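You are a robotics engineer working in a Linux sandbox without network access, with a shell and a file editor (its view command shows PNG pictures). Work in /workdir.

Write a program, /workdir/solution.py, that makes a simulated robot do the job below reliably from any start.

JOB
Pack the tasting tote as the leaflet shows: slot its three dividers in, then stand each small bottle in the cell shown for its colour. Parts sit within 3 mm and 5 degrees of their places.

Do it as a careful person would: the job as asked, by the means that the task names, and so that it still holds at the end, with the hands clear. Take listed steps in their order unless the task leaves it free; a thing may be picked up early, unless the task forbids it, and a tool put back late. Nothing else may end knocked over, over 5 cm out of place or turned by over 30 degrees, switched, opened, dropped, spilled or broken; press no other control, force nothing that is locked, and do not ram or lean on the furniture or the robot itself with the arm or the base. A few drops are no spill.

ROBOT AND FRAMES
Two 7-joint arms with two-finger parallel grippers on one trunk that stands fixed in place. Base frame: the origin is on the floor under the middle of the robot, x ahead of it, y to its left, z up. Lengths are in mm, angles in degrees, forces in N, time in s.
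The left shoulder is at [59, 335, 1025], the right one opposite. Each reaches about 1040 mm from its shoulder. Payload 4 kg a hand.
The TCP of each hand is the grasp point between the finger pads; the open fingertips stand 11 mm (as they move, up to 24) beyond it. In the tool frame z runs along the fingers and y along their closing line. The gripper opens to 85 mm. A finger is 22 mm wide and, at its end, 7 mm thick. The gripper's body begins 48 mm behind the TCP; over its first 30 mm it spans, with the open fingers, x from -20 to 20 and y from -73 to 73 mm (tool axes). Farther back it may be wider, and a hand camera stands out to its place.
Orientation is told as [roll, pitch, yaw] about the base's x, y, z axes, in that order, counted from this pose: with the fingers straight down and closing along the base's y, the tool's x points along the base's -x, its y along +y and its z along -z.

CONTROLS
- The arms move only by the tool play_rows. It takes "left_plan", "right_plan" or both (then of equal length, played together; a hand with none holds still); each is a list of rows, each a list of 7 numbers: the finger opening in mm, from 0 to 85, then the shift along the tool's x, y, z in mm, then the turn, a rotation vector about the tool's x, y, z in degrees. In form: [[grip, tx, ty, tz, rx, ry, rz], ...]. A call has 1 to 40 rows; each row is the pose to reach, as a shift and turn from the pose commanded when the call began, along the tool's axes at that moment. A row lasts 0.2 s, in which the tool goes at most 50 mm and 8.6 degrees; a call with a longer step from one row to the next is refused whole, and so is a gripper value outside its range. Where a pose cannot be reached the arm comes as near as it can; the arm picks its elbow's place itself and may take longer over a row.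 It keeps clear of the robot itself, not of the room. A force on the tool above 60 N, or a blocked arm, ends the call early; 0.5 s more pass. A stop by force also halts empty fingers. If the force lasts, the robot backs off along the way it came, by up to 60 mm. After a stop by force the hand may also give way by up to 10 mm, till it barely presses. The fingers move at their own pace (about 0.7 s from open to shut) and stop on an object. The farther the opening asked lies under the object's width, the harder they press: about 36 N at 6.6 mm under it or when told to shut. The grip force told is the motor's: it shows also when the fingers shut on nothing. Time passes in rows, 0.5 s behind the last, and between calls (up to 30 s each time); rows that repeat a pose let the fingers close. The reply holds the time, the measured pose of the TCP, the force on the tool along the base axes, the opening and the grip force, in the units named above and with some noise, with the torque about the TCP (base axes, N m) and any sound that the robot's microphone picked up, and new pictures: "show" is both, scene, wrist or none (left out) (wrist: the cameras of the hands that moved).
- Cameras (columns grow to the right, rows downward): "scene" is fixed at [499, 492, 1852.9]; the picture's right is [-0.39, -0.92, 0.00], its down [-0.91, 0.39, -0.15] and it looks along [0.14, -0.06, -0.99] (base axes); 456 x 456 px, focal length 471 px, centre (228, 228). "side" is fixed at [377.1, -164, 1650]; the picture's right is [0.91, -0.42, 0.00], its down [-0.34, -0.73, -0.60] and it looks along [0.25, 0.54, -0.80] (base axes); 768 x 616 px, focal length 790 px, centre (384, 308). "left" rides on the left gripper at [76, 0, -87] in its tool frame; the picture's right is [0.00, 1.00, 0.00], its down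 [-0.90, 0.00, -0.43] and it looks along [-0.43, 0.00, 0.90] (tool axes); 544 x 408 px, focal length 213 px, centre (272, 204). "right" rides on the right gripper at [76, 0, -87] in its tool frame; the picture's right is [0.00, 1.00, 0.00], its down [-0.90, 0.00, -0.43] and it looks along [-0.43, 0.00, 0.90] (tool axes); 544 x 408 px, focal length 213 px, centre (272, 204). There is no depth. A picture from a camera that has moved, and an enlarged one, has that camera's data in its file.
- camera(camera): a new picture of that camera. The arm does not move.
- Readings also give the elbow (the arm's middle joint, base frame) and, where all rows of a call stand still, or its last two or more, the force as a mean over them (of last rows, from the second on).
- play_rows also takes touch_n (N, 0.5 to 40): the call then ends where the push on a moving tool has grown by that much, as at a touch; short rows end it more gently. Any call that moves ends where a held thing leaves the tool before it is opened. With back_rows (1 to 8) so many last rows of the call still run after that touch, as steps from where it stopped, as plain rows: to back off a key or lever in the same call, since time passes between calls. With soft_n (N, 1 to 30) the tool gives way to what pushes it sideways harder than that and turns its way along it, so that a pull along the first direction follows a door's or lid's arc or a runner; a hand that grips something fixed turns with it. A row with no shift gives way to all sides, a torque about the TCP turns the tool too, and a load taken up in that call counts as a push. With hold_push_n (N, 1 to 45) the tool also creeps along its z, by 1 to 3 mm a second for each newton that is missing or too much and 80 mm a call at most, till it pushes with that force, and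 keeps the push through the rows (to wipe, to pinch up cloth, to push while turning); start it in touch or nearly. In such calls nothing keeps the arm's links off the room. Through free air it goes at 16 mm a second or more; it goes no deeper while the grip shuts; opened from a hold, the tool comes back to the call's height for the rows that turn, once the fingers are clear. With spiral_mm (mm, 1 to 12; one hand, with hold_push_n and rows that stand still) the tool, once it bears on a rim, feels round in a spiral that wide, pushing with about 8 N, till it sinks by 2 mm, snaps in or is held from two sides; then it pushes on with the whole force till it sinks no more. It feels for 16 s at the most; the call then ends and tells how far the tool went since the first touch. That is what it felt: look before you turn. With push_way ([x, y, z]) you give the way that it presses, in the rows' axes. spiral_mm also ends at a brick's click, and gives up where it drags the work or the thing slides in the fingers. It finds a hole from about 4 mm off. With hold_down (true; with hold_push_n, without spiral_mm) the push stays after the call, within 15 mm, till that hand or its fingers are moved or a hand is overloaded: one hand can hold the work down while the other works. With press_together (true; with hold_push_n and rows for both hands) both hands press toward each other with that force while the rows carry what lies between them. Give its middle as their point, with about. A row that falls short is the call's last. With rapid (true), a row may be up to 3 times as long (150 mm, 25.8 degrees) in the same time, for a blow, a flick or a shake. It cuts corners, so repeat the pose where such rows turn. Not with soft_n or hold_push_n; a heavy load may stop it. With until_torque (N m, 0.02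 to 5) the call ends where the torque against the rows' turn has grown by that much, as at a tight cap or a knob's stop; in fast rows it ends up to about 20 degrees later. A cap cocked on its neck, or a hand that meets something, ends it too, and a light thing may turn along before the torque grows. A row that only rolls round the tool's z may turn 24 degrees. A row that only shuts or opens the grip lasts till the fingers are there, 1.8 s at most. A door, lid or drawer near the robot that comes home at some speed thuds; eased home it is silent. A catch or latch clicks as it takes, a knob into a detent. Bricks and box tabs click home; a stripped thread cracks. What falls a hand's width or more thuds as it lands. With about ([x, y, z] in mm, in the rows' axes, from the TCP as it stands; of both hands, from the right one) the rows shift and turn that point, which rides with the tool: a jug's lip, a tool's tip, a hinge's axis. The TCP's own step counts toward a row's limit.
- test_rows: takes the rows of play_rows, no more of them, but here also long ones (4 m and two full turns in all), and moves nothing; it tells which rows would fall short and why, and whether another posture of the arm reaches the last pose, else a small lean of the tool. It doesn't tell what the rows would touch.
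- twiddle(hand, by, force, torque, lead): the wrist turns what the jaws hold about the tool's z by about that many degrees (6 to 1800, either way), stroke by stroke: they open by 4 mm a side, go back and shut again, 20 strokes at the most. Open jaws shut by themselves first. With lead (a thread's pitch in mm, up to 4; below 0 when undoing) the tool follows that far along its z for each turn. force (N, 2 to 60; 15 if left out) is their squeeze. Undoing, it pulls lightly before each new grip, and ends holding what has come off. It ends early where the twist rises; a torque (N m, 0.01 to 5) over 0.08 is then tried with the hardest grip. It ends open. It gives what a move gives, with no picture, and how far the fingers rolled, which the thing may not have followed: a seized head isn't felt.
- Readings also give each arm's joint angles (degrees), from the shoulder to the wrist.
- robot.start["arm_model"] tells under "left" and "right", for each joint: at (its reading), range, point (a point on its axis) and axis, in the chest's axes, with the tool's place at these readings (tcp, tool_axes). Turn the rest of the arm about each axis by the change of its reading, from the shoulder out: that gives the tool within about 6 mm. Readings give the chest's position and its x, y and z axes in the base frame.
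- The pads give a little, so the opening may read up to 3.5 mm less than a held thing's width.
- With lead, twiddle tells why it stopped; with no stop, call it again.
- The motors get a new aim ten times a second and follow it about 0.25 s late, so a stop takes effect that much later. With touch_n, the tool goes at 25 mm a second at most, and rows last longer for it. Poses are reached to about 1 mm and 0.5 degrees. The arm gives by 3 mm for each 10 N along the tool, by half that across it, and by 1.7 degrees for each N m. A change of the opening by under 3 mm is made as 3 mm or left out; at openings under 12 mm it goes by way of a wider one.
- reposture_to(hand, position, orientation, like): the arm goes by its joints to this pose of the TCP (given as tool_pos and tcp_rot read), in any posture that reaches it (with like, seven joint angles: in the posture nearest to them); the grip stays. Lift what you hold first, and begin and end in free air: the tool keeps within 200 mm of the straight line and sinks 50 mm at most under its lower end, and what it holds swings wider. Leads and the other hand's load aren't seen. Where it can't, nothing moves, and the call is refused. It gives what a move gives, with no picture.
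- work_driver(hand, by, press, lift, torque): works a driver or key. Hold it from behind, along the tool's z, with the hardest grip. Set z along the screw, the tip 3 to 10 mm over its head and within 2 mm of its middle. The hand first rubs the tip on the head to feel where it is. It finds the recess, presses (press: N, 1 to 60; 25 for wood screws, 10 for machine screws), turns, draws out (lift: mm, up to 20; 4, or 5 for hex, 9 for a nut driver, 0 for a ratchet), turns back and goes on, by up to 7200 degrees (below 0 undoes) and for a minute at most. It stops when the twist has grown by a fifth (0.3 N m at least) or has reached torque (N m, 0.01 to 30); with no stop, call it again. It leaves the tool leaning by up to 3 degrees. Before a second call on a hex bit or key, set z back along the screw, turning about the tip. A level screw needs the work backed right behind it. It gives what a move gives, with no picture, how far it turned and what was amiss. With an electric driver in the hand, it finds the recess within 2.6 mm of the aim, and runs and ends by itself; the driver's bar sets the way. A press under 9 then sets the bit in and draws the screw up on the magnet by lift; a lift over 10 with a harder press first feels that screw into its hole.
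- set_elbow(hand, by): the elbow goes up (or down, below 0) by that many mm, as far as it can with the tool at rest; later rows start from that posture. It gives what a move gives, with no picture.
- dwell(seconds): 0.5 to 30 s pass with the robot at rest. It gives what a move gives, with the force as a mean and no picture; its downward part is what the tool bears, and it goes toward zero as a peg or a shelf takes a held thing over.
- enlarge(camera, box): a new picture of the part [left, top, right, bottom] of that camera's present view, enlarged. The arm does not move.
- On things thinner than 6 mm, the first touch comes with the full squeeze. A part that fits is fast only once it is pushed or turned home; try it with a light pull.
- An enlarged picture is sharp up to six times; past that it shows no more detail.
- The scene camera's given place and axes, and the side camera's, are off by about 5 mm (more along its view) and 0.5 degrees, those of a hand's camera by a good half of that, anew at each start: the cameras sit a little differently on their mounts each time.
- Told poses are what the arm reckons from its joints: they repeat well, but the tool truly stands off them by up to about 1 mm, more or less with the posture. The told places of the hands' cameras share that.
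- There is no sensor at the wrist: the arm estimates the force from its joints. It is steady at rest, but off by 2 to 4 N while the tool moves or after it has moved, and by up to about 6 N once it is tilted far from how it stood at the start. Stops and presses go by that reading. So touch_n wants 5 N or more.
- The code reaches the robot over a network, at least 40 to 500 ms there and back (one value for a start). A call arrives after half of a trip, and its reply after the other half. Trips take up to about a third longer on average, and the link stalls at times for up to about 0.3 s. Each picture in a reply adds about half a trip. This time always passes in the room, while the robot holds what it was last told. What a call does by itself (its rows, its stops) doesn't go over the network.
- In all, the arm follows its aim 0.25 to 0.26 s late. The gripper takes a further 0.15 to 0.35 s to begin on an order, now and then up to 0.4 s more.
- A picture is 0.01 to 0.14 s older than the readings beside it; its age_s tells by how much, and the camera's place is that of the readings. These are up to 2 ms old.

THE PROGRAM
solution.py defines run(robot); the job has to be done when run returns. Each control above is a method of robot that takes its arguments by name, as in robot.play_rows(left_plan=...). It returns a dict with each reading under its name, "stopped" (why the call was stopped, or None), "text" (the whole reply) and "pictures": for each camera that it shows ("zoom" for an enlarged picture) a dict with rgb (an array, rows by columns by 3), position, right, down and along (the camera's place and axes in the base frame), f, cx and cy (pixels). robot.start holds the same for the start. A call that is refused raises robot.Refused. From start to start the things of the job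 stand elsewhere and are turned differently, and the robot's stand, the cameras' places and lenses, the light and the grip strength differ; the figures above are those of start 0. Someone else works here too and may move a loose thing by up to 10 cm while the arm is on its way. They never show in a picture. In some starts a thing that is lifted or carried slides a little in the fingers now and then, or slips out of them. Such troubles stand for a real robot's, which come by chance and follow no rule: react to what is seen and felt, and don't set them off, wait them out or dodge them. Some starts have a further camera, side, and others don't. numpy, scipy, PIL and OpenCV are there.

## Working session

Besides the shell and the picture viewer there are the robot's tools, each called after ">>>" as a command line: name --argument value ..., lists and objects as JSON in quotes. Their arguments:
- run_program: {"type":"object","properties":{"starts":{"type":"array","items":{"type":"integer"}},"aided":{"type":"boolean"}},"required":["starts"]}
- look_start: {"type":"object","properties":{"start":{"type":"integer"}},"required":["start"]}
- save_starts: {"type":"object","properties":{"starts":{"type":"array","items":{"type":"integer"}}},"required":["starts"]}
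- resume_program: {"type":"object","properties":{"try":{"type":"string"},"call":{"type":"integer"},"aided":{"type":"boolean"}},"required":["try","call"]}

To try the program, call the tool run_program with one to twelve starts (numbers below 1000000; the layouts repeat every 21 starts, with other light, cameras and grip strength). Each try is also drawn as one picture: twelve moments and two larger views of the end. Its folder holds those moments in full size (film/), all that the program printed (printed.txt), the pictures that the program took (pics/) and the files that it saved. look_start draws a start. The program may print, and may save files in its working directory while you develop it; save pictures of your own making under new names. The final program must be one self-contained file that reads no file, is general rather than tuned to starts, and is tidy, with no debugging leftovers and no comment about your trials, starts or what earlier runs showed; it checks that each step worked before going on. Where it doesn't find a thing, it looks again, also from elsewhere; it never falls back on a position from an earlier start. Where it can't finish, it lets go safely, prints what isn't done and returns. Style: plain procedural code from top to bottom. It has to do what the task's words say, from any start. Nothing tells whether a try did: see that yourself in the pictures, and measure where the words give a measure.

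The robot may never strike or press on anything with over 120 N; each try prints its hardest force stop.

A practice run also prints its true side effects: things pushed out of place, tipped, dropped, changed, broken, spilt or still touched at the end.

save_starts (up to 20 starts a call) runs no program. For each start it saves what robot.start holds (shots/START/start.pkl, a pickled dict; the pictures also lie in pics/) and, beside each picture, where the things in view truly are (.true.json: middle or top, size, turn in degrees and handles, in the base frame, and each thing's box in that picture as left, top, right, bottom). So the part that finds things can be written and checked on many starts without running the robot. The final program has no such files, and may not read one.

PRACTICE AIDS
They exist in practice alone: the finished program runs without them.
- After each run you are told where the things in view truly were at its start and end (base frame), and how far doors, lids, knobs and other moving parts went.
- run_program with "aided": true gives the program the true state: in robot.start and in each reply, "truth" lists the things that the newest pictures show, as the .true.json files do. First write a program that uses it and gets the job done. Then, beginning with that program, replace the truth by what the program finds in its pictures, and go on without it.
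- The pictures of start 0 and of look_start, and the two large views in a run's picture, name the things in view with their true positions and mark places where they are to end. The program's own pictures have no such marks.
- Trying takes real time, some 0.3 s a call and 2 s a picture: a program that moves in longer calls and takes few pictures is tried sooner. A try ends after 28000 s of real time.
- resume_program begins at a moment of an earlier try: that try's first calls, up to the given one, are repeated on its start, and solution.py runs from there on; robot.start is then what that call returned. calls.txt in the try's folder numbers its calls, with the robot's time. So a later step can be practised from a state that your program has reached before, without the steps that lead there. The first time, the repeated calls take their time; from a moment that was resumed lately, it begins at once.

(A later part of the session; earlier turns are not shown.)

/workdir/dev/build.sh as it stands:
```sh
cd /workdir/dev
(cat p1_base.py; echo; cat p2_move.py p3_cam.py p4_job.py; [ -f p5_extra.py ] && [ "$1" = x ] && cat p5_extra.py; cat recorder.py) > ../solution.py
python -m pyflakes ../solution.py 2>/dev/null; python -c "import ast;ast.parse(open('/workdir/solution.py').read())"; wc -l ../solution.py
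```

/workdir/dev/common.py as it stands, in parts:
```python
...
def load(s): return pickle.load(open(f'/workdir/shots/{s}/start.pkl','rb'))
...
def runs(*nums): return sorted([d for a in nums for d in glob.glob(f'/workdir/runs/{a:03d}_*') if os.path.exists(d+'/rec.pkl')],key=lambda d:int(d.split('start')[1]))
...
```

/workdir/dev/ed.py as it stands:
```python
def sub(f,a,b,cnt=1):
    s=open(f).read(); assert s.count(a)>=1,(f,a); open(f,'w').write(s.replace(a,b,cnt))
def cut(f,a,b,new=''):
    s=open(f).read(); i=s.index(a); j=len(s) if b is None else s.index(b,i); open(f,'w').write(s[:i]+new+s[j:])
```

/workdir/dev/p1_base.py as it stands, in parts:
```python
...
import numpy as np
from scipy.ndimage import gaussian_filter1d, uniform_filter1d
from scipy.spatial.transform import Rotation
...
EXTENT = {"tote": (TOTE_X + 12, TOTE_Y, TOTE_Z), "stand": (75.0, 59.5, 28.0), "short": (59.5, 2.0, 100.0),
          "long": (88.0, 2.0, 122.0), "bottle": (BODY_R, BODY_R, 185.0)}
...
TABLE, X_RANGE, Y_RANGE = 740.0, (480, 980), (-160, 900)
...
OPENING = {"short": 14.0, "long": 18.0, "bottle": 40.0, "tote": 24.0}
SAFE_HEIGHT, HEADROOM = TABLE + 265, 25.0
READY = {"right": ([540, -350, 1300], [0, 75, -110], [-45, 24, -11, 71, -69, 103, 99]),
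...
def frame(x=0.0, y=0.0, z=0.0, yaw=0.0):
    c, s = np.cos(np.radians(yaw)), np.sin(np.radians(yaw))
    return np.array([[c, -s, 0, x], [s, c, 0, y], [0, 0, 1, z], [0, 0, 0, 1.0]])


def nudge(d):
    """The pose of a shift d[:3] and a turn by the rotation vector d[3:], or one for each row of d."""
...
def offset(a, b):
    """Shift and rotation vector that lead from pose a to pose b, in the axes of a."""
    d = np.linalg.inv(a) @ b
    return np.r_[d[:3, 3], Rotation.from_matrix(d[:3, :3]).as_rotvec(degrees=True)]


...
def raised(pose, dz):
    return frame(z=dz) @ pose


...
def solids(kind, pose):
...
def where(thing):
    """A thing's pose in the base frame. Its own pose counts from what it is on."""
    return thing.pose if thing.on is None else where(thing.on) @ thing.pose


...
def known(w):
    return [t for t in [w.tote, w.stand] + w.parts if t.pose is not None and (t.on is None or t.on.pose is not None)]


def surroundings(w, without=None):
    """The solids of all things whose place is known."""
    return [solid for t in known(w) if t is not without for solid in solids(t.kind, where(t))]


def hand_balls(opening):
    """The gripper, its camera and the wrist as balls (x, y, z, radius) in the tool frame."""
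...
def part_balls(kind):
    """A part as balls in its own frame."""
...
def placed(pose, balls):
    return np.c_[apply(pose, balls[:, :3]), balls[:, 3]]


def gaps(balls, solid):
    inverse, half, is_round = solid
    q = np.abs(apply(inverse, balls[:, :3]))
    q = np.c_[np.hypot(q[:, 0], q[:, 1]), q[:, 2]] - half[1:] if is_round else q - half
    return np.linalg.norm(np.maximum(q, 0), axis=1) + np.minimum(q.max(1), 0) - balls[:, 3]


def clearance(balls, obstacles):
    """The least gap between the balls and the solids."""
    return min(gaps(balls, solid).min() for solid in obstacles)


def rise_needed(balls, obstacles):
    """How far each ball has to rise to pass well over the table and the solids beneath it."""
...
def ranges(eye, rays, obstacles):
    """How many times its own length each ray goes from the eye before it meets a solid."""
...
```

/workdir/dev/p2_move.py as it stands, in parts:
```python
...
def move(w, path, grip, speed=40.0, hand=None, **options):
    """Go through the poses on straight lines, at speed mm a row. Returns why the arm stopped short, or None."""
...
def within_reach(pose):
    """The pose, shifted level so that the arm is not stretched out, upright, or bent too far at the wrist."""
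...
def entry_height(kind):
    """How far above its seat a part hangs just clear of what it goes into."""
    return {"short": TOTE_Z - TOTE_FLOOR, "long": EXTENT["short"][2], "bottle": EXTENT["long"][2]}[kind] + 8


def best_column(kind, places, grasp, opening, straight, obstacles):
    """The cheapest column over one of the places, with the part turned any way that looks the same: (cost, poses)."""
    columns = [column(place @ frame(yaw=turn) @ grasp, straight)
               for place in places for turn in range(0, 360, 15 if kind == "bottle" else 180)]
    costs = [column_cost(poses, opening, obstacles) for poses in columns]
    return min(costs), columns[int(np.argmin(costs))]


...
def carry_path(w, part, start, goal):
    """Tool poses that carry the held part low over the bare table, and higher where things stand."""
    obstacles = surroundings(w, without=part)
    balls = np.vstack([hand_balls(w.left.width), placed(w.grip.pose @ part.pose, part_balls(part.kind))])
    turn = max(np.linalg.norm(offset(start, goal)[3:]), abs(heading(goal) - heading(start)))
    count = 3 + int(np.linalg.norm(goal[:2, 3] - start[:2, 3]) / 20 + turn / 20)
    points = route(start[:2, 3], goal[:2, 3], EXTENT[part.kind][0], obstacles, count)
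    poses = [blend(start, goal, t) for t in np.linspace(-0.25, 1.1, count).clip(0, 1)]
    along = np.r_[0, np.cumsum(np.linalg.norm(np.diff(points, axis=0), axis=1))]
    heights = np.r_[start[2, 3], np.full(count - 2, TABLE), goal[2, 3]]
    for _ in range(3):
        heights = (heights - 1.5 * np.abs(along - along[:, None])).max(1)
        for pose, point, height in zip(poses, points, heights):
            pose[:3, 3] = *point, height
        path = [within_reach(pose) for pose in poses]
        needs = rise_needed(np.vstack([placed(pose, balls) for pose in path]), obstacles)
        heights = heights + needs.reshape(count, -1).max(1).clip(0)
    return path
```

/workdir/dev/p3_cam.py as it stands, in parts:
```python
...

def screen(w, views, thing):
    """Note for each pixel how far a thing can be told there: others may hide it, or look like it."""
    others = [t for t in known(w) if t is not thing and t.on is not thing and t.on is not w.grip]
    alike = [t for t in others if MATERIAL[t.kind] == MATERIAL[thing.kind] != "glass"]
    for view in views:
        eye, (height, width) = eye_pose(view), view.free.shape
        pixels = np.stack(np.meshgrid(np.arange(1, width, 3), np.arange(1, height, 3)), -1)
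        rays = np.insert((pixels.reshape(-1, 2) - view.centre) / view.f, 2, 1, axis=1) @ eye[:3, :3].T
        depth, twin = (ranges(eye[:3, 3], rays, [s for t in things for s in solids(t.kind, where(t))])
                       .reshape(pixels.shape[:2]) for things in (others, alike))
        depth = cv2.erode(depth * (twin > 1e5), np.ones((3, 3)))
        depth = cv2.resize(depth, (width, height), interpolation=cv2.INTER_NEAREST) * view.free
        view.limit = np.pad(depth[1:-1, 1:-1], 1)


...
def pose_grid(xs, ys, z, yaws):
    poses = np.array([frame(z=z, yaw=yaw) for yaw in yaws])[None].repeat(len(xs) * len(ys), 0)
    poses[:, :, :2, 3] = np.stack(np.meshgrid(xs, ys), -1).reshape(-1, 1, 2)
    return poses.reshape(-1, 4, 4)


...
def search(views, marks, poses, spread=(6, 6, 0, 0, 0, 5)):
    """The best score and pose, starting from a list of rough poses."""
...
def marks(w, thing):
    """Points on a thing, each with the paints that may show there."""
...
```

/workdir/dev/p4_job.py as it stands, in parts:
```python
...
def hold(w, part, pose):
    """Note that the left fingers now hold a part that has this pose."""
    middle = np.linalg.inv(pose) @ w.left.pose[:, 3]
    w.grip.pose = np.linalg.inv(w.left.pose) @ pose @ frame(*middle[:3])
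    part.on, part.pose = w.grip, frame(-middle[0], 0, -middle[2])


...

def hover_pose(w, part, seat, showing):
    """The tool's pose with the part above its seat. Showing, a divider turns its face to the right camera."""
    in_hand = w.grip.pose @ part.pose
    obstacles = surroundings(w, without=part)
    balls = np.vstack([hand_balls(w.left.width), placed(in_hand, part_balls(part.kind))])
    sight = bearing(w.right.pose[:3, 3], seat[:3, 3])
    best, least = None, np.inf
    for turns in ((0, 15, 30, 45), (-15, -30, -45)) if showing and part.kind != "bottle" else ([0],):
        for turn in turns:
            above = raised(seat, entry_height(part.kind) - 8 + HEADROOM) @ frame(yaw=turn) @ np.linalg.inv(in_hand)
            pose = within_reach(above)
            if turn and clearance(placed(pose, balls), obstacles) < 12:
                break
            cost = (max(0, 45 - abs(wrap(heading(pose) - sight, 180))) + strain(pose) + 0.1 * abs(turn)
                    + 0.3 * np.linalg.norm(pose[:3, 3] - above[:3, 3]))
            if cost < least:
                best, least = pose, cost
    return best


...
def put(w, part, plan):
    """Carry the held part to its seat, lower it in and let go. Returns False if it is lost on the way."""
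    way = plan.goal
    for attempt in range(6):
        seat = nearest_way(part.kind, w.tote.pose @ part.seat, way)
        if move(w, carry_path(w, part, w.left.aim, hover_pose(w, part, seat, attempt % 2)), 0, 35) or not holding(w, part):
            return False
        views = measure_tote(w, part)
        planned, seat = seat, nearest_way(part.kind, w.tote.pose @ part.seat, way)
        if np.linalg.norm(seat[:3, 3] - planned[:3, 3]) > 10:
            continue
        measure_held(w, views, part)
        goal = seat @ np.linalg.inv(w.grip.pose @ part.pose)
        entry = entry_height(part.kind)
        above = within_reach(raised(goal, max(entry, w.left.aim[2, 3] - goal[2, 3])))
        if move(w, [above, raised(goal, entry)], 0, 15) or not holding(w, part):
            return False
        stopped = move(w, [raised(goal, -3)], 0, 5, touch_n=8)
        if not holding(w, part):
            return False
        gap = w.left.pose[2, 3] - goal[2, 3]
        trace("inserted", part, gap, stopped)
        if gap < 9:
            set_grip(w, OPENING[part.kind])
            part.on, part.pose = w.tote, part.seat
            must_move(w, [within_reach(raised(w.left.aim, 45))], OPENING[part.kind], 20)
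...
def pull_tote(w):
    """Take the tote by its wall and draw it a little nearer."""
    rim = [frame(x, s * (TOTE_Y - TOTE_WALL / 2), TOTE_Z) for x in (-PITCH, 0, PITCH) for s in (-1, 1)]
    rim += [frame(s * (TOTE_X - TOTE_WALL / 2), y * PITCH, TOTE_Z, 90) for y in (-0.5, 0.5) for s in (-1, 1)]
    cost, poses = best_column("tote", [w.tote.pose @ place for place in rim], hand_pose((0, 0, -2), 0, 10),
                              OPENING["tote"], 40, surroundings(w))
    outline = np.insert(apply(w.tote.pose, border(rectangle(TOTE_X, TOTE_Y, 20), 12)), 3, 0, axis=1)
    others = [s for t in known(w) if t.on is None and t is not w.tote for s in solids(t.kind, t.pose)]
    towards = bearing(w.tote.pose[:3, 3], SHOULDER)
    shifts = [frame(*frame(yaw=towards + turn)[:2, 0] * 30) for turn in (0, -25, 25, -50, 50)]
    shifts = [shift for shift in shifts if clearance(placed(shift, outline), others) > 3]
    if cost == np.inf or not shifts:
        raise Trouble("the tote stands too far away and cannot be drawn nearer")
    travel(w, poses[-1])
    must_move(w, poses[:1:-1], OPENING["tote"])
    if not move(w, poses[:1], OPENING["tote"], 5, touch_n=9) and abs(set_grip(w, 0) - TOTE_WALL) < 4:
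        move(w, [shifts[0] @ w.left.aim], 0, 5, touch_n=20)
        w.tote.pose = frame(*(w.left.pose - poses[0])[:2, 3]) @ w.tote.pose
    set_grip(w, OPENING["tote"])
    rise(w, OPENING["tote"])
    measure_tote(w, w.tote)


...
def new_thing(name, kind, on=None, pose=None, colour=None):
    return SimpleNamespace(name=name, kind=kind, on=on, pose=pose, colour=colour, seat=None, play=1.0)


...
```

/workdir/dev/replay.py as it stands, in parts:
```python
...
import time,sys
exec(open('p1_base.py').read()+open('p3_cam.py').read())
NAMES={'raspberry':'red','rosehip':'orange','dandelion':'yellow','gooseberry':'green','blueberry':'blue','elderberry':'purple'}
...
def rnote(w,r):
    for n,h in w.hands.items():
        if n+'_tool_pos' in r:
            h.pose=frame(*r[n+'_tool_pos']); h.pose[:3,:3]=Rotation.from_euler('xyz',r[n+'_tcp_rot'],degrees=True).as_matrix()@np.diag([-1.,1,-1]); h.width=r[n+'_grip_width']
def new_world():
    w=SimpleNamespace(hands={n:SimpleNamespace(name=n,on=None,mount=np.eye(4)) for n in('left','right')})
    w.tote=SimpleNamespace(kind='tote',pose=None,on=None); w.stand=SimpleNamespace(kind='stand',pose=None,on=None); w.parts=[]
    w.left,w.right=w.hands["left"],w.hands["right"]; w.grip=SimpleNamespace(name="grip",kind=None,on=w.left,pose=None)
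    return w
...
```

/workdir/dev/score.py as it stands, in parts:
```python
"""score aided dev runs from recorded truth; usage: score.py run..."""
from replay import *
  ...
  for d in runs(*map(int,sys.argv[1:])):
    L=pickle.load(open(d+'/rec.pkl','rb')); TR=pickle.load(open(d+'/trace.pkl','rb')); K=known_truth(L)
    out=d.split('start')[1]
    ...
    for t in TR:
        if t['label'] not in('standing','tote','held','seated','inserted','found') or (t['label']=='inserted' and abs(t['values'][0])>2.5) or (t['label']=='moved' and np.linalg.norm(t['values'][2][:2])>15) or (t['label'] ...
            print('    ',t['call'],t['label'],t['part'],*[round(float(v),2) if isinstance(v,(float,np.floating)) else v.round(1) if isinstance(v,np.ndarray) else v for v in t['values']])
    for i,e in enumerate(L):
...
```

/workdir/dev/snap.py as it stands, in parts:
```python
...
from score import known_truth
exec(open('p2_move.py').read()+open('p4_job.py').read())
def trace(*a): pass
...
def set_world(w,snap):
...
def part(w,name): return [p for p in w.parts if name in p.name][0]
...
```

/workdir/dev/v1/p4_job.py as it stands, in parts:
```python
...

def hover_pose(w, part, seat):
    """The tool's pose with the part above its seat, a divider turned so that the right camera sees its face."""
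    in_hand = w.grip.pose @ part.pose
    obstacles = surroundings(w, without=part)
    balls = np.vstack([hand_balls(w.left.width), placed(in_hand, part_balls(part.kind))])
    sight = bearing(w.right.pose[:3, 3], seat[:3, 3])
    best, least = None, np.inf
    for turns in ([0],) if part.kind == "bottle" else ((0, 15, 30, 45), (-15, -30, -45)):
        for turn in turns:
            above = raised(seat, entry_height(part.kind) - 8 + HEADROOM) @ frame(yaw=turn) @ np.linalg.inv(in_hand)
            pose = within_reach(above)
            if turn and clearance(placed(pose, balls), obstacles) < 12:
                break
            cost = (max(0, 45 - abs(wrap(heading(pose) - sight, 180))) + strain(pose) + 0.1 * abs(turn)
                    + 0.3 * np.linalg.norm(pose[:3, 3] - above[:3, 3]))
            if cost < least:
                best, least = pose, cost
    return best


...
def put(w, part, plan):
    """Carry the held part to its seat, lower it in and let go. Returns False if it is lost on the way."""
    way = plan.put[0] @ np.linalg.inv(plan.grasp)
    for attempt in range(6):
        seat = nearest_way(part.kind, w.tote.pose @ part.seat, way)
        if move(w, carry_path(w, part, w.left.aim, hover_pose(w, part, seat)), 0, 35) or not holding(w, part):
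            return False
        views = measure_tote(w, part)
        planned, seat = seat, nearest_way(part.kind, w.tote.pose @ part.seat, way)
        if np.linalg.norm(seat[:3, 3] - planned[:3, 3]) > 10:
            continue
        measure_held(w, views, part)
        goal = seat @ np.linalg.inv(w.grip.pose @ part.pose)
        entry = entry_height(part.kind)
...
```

```bash
cd /workdir/dev; cat > /tmp/e.py <<'EOF'
from ed import *
cut('p2_move.py','''    heights = np.r_[start[2, 3]''',None,'''    needed = np.r_[start[2, 3], np.full(count - 2, TABLE), goal[2, 3]]
    for _ in range(4):
        heights = maximum_filter1d((needed - 3 * np.abs(along - along[:, None])).max(1), 3)
        for pose, point, height in zip(poses, points, heights):
            pose[:3, 3] = *point, height
        path = [within_reach(pose) for pose in poses]
        needs = rise_needed(np.vstack([placed(pose, balls) for pose in path]), obstacles).reshape(count, -1).max(1)
        needed = np.where(needs > 0, heights + needs, needed)
    return path + [goal]

''')
sub('p1_base.py','gaussian_filter1d, uniform','gaussian_filter1d, maximum_filter1d, uniform')
sub('p4_job.py','''def hover_pose(w, part, seat, showing):
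    """The tool's pose with the part above its seat. Showing, a divider turns its face to the right camera."""''','''def hover_pose(w, part, seat):
    """The tool's pose with the part above its seat, a divider turned so that the right camera sees its face."""''')
sub('p4_job.py','''for turns in ((0, 15, 30, 45), (-15, -30, -45)) if showing and part.kind != "bottle" else ([0],):''','''for turns in ([0],) if part.kind == "bottle" else ((0, 15, 30, 45), (-15, -30, -45)):''')
sub('p4_job.py','hover_pose(w, part, seat, attempt % 2)), 0, 35)','hover_pose(w, part, seat)), 0, 35)')
EOF
PYTHONPATH=. python /tmp/e.py; python - <<'EOF'
from snap import *
import collections
C=collections.Counter()
for d in runs(12,13,14,15,16,17,18):
    if not os.path.exists(d+'/trace.pkl'): continue
    TR=pickle.load(open(d+'/trace.pkl','rb'))
    for k,t in enumerate(TR):
        if t['label']=='inserted':
            kind=t['part'].split()[0] if 'div' in t['part'] else 'bottle'; C[kind,t['values'][0]>9]+=1
            if t['values'][0]>9:
                nx=[u for u in TR[k+1:] if u['label']=='held']
                print(d[-11:],t['call'],t['part'],round(t['values'][0]),nx[0]['values'][1].round(1) if nx else '')
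print(C)
EOF
```

```text
012_start43 31 short divider 76 [-0.5  0.   0.  -0.3 -1.3  0. ]
012_start51 69 long divider 74 [-0.6  0.1  0.7  0.2 -1.8  0. ]
012_start51 75 long divider 78 [ 0.3 -0.  -0.9  0.1 -0.   0. ]
012_start51 81 long divider 78 [ 0.1  0.   0.6 -0.2  0.3  0. ]
012_start53 107 green bottle 33 [ 1.8  0.7 -0.9  0.   0.8  0. ]
012_start53 113 green bottle 32 [ 0.3  0.7 -1.3  0.5  0.1  0. ]
012_start53 119 green bottle 30 [ 1.   0.7 -1.   0.4  0.6  0. ]
012_start53 125 green bottle 30 [-0.1  0.6 -1.2  0.5 -0.   0. ]
012_start53 131 green bottle 28 [0.4 0.7 0.4 0.  0.1 0. ]
012_start53 137 green bottle 29 
018_start60 102 purple bottle 11 [  0.   -0.1 -10.9   0.    1.   -0. ]
018_start61 80 long divider 74 [ 0.7 -0.1 -0.1  0.   0.8  0.1]
018_start61 86 long divider 75 [ 1.7 -0.1  0.4  0.   3.1  0.1]
Counter({('bottle', np.False_): 69, ('short', np.False_): 62, ('long', np.False_): 23, ('bottle', np.True_): 7, ('long', np.True_): 5, ('short', np.True_): 1})
```

```bash
cd /workdir/dev; cat > /tmp/e.py <<'EOF'
from ed import *
sub('p1_base.py','''def surroundings(w, without=None):
    """The solids of all things whose place is known."""
    return [solid for t in known(w) if t is not without for solid in solids(t.kind, where(t))]
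''','''def neighbours(w, thing):
    """All other things whose place is known, but for those that go with this one or are in the fingers."""
    return [t for t in known(w) if t is not thing and t.on is not thing and t.on is not w.grip]


def solids_of(things):
    return [solid for thing in things for solid in solids(thing.kind, where(thing))]


def surroundings(w, without=None):
    return solids_of(t for t in known(w) if t is not without)
''')
sub('p3_cam.py','''    others = [t for t in known(w) if t is not thing and t.on is not thing and t.on is not w.grip]
''','''    others = neighbours(w, thing)
''')
sub('p3_cam.py','''        depth, twin = (ranges(eye[:3, 3], rays, [s for t in things for s in solids(t.kind, where(t))])
                       .reshape(pixels.shape[:2]) for things in (others, alike))
''','''        depth, twin = (ranges(eye[:3, 3], rays, solids_of(things)).reshape(pixels.shape[:2])
                       for things in (others, alike))
''')
sub('p4_job.py','''    screen(w, views, thing)
    return search(views, marks(w, thing), pose_grid(xs, ys, TABLE, yaws), spread)
''','''    poses = pose_grid(xs, ys, TABLE, yaws)
    for solid in solids_of(neighbours(w, thing)):
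        poses = poses[gaps(poses[:, :, 3] * (1, 1, 1, EXTENT[thing.kind][1] - 12), solid) > 0]
    screen(w, views, thing)
    return search(views, marks(w, thing), poses, spread)
''')
sub('p4_job.py',"    others = [s for t in known(w) if t.on is None and t is not w.tote for s in solids(t.kind, t.pose)]\n","    others = solids_of(neighbours(w, w.tote))\n")
sub('p4_job.py','''    for attempt in range(6):
        seat''','''    for dither in DITHER:
        seat''')
sub('p4_job.py','''        goal = seat @ np.linalg.inv(w.grip.pose @ part.pose)
''','''        goal = seat @ frame(*dither) @ np.linalg.inv(w.grip.pose @ part.pose)
''')
sub('p4_job.py','''        stopped = move(w, [raised(goal, -3)]''','''        trace("entry", part, offset(raised(goal, entry), w.left.pose), offset(raised(seat, entry), where(part)))
        stopped = move(w, [raised(goal, -3)]''')
sub('p1_base.py','''SAFE_HEIGHT, HEADROOM''','''DITHER = [(0, 0), (0, 0), (0, 1), (0, -1), (1.5, 0), (-1.5, 0), (0, 0)]
SAFE_HEIGHT, HEADROOM''')
sub('score.py',"'inserted','found')","'inserted','found','entry','moved')")
sub('score.py',"""isinstance(v,np.ndarray) else v for""","""isinstance(v,np.ndarray) else str(v)[:18] for""")
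EOF
PYTHONPATH=. python /tmp/e.py; sh build.sh; cat > t18.py <<'EOF'
# replay carries offline: least clearance along the densely sampled path
from snap import *
for d in runs(26):
    TR=pickle.load(open(d+'/trace.pkl','rb')); L=pickle.load(open(d+'/rec.pkl','rb')); w=new_world(); out=[]
    rnote(w,L[4]['r'])
    for k,t in enumerate(TR):
        if t['label']=='held' and 'take' in L[t['call']]['tag']:
            set_world(w,t['world']); idx=[v[1] for v in t['world']['things'].values()].index('grip')-2; p=w.parts[idx]
            rnote(w,L[t['call']-2]['r']); w.grip=new_thing('grip',None,on=w.left); hold(w,p,p.pose)
            grasp=np.linalg.inv(w.grip.pose@p.pose); obs=surroundings(w,p)
            c,col=best_column(p.kind,[w.tote.pose@p.seat],grasp,OPENING[p.kind],entry_height(p.kind),obs)
            if col is None: continue
            t0=time.time(); path=[w.left.pose]+carry_path(w,p,w.left.pose,hover_pose(w,p,col[0]@np.linalg.inv(grasp))); dt=time.time()-t0
            balls=np.vstack([hand_balls(w.left.width),placed(w.grip.pose@p.pose,part_balls(p.kind))])
            dense=[a@nudge(offset(a,b)*u) for a,b in zip(path[1:],path[2:]) for u in (.25,.5,.75,1)]
            rows=sum(int(np.ceil(max(np.linalg.norm(offset(a,b)[:3])/35,np.linalg.norm(offset(a,b)[3:])/8,.5))) for a,b in zip(path,path[1:]))
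            out.append(f'{min(clearance(placed(q,balls),obs) for q in dense):.0f}/{rows}')
    print(d[-2:],*out,round(dt,2))
EOF
python t18.py
```

```text
1407 ../solution.py
55 25/27 14/25 25/24 24/17 15/20 20/11 16/33 18/23 13/20 0.06
70 25/15 25/19 25/20 23/17 20/19 20/23 20/40 20/18 19/26 0.07
71 25/18 25/18 25/20 25/11 15/26 20/13 17/27 20/14 15/24 0.06
73 25/15 14/16 25/18 17/27 17/34 17/15 20/24 20/26 17/10 19/29 0.09
75 24/15 25/19 13/29 18/33 19/26 16/17 17/25 20/18 0.06
76 22/27 14/24 25/24 23/17 16/20 20/11 16/33 20/24 13/21 0.06
77 25/14 14/14 25/16 20/31 20/29 20/18 16/33 20/19 20/18 0.06
78 25/17 24/19 25/20 25/18 17/31 18/14 20/28 20/20 20/24 0.08
79 25/23 14/22 25/22 23/21 20/33 20/15 20/25 20/16 18/28 0.08
```

```bash
cd /workdir; ls; ls dev; wc -l solution.py dev/p*.py; cat dev/build.sh
```

```text
dev
pics
runs
shots
solution.py
start0
aided_job.py
build.sh
caps.npy
col.pkl
col1.py
col2.py
col3.py
common.py
e1.py
e2.py
e3.py
ed.py
events.py
last_dev.py
leafmont.py
leafs1.png
lib0.py
m.png
m2.png
m_scene1.png
m_scene2.png
m_side1.png
meas1.py
meas2.py
mkres.py
o1
o2
o3
old_p1.py
old_p2.py
old_p3.py
p1_base.py
p2_move.py
p3_cam.py
p4_job.py
p5_extra.py
recorder.py
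replay.py
score.py
snap.py
t1.py
t10.py
t11.py
t12.py
t13.py
t14.py
t15.py
t16.py
t17.py
t18.py
t2.py
t3.py
t4.py
t5.py
t6.py
t7.py
t8.py
t9.py
t_c.py
t_edge.py
t_edge2.py
t_edge3.py
t_edge4.py
t_edge5.py
t_j.py
t_prof.py
t_s2.py
t_search.py
t_view.py
tplan.py
tr.py
truthworld.py
v1
  1407 solution.py
   264 dev/p1_base.py
   247 dev/p2_move.py
   357 dev/p3_cam.py
   497 dev/p4_job.py
    33 dev/p5_extra.py
  2805 total
cd /workdir/dev
(cat p1_base.py; echo; cat p2_move.py p3_cam.py p4_job.py; [ -f p5_extra.py ] && [ "$1" = x ] && cat p5_extra.py; cat recorder.py) > ../solution.py
python -m pyflakes ../solution.py 2>/dev/null; python -c "import ast;ast.parse(open('/workdir/solution.py').read())"; wc -l ../solution.py
```

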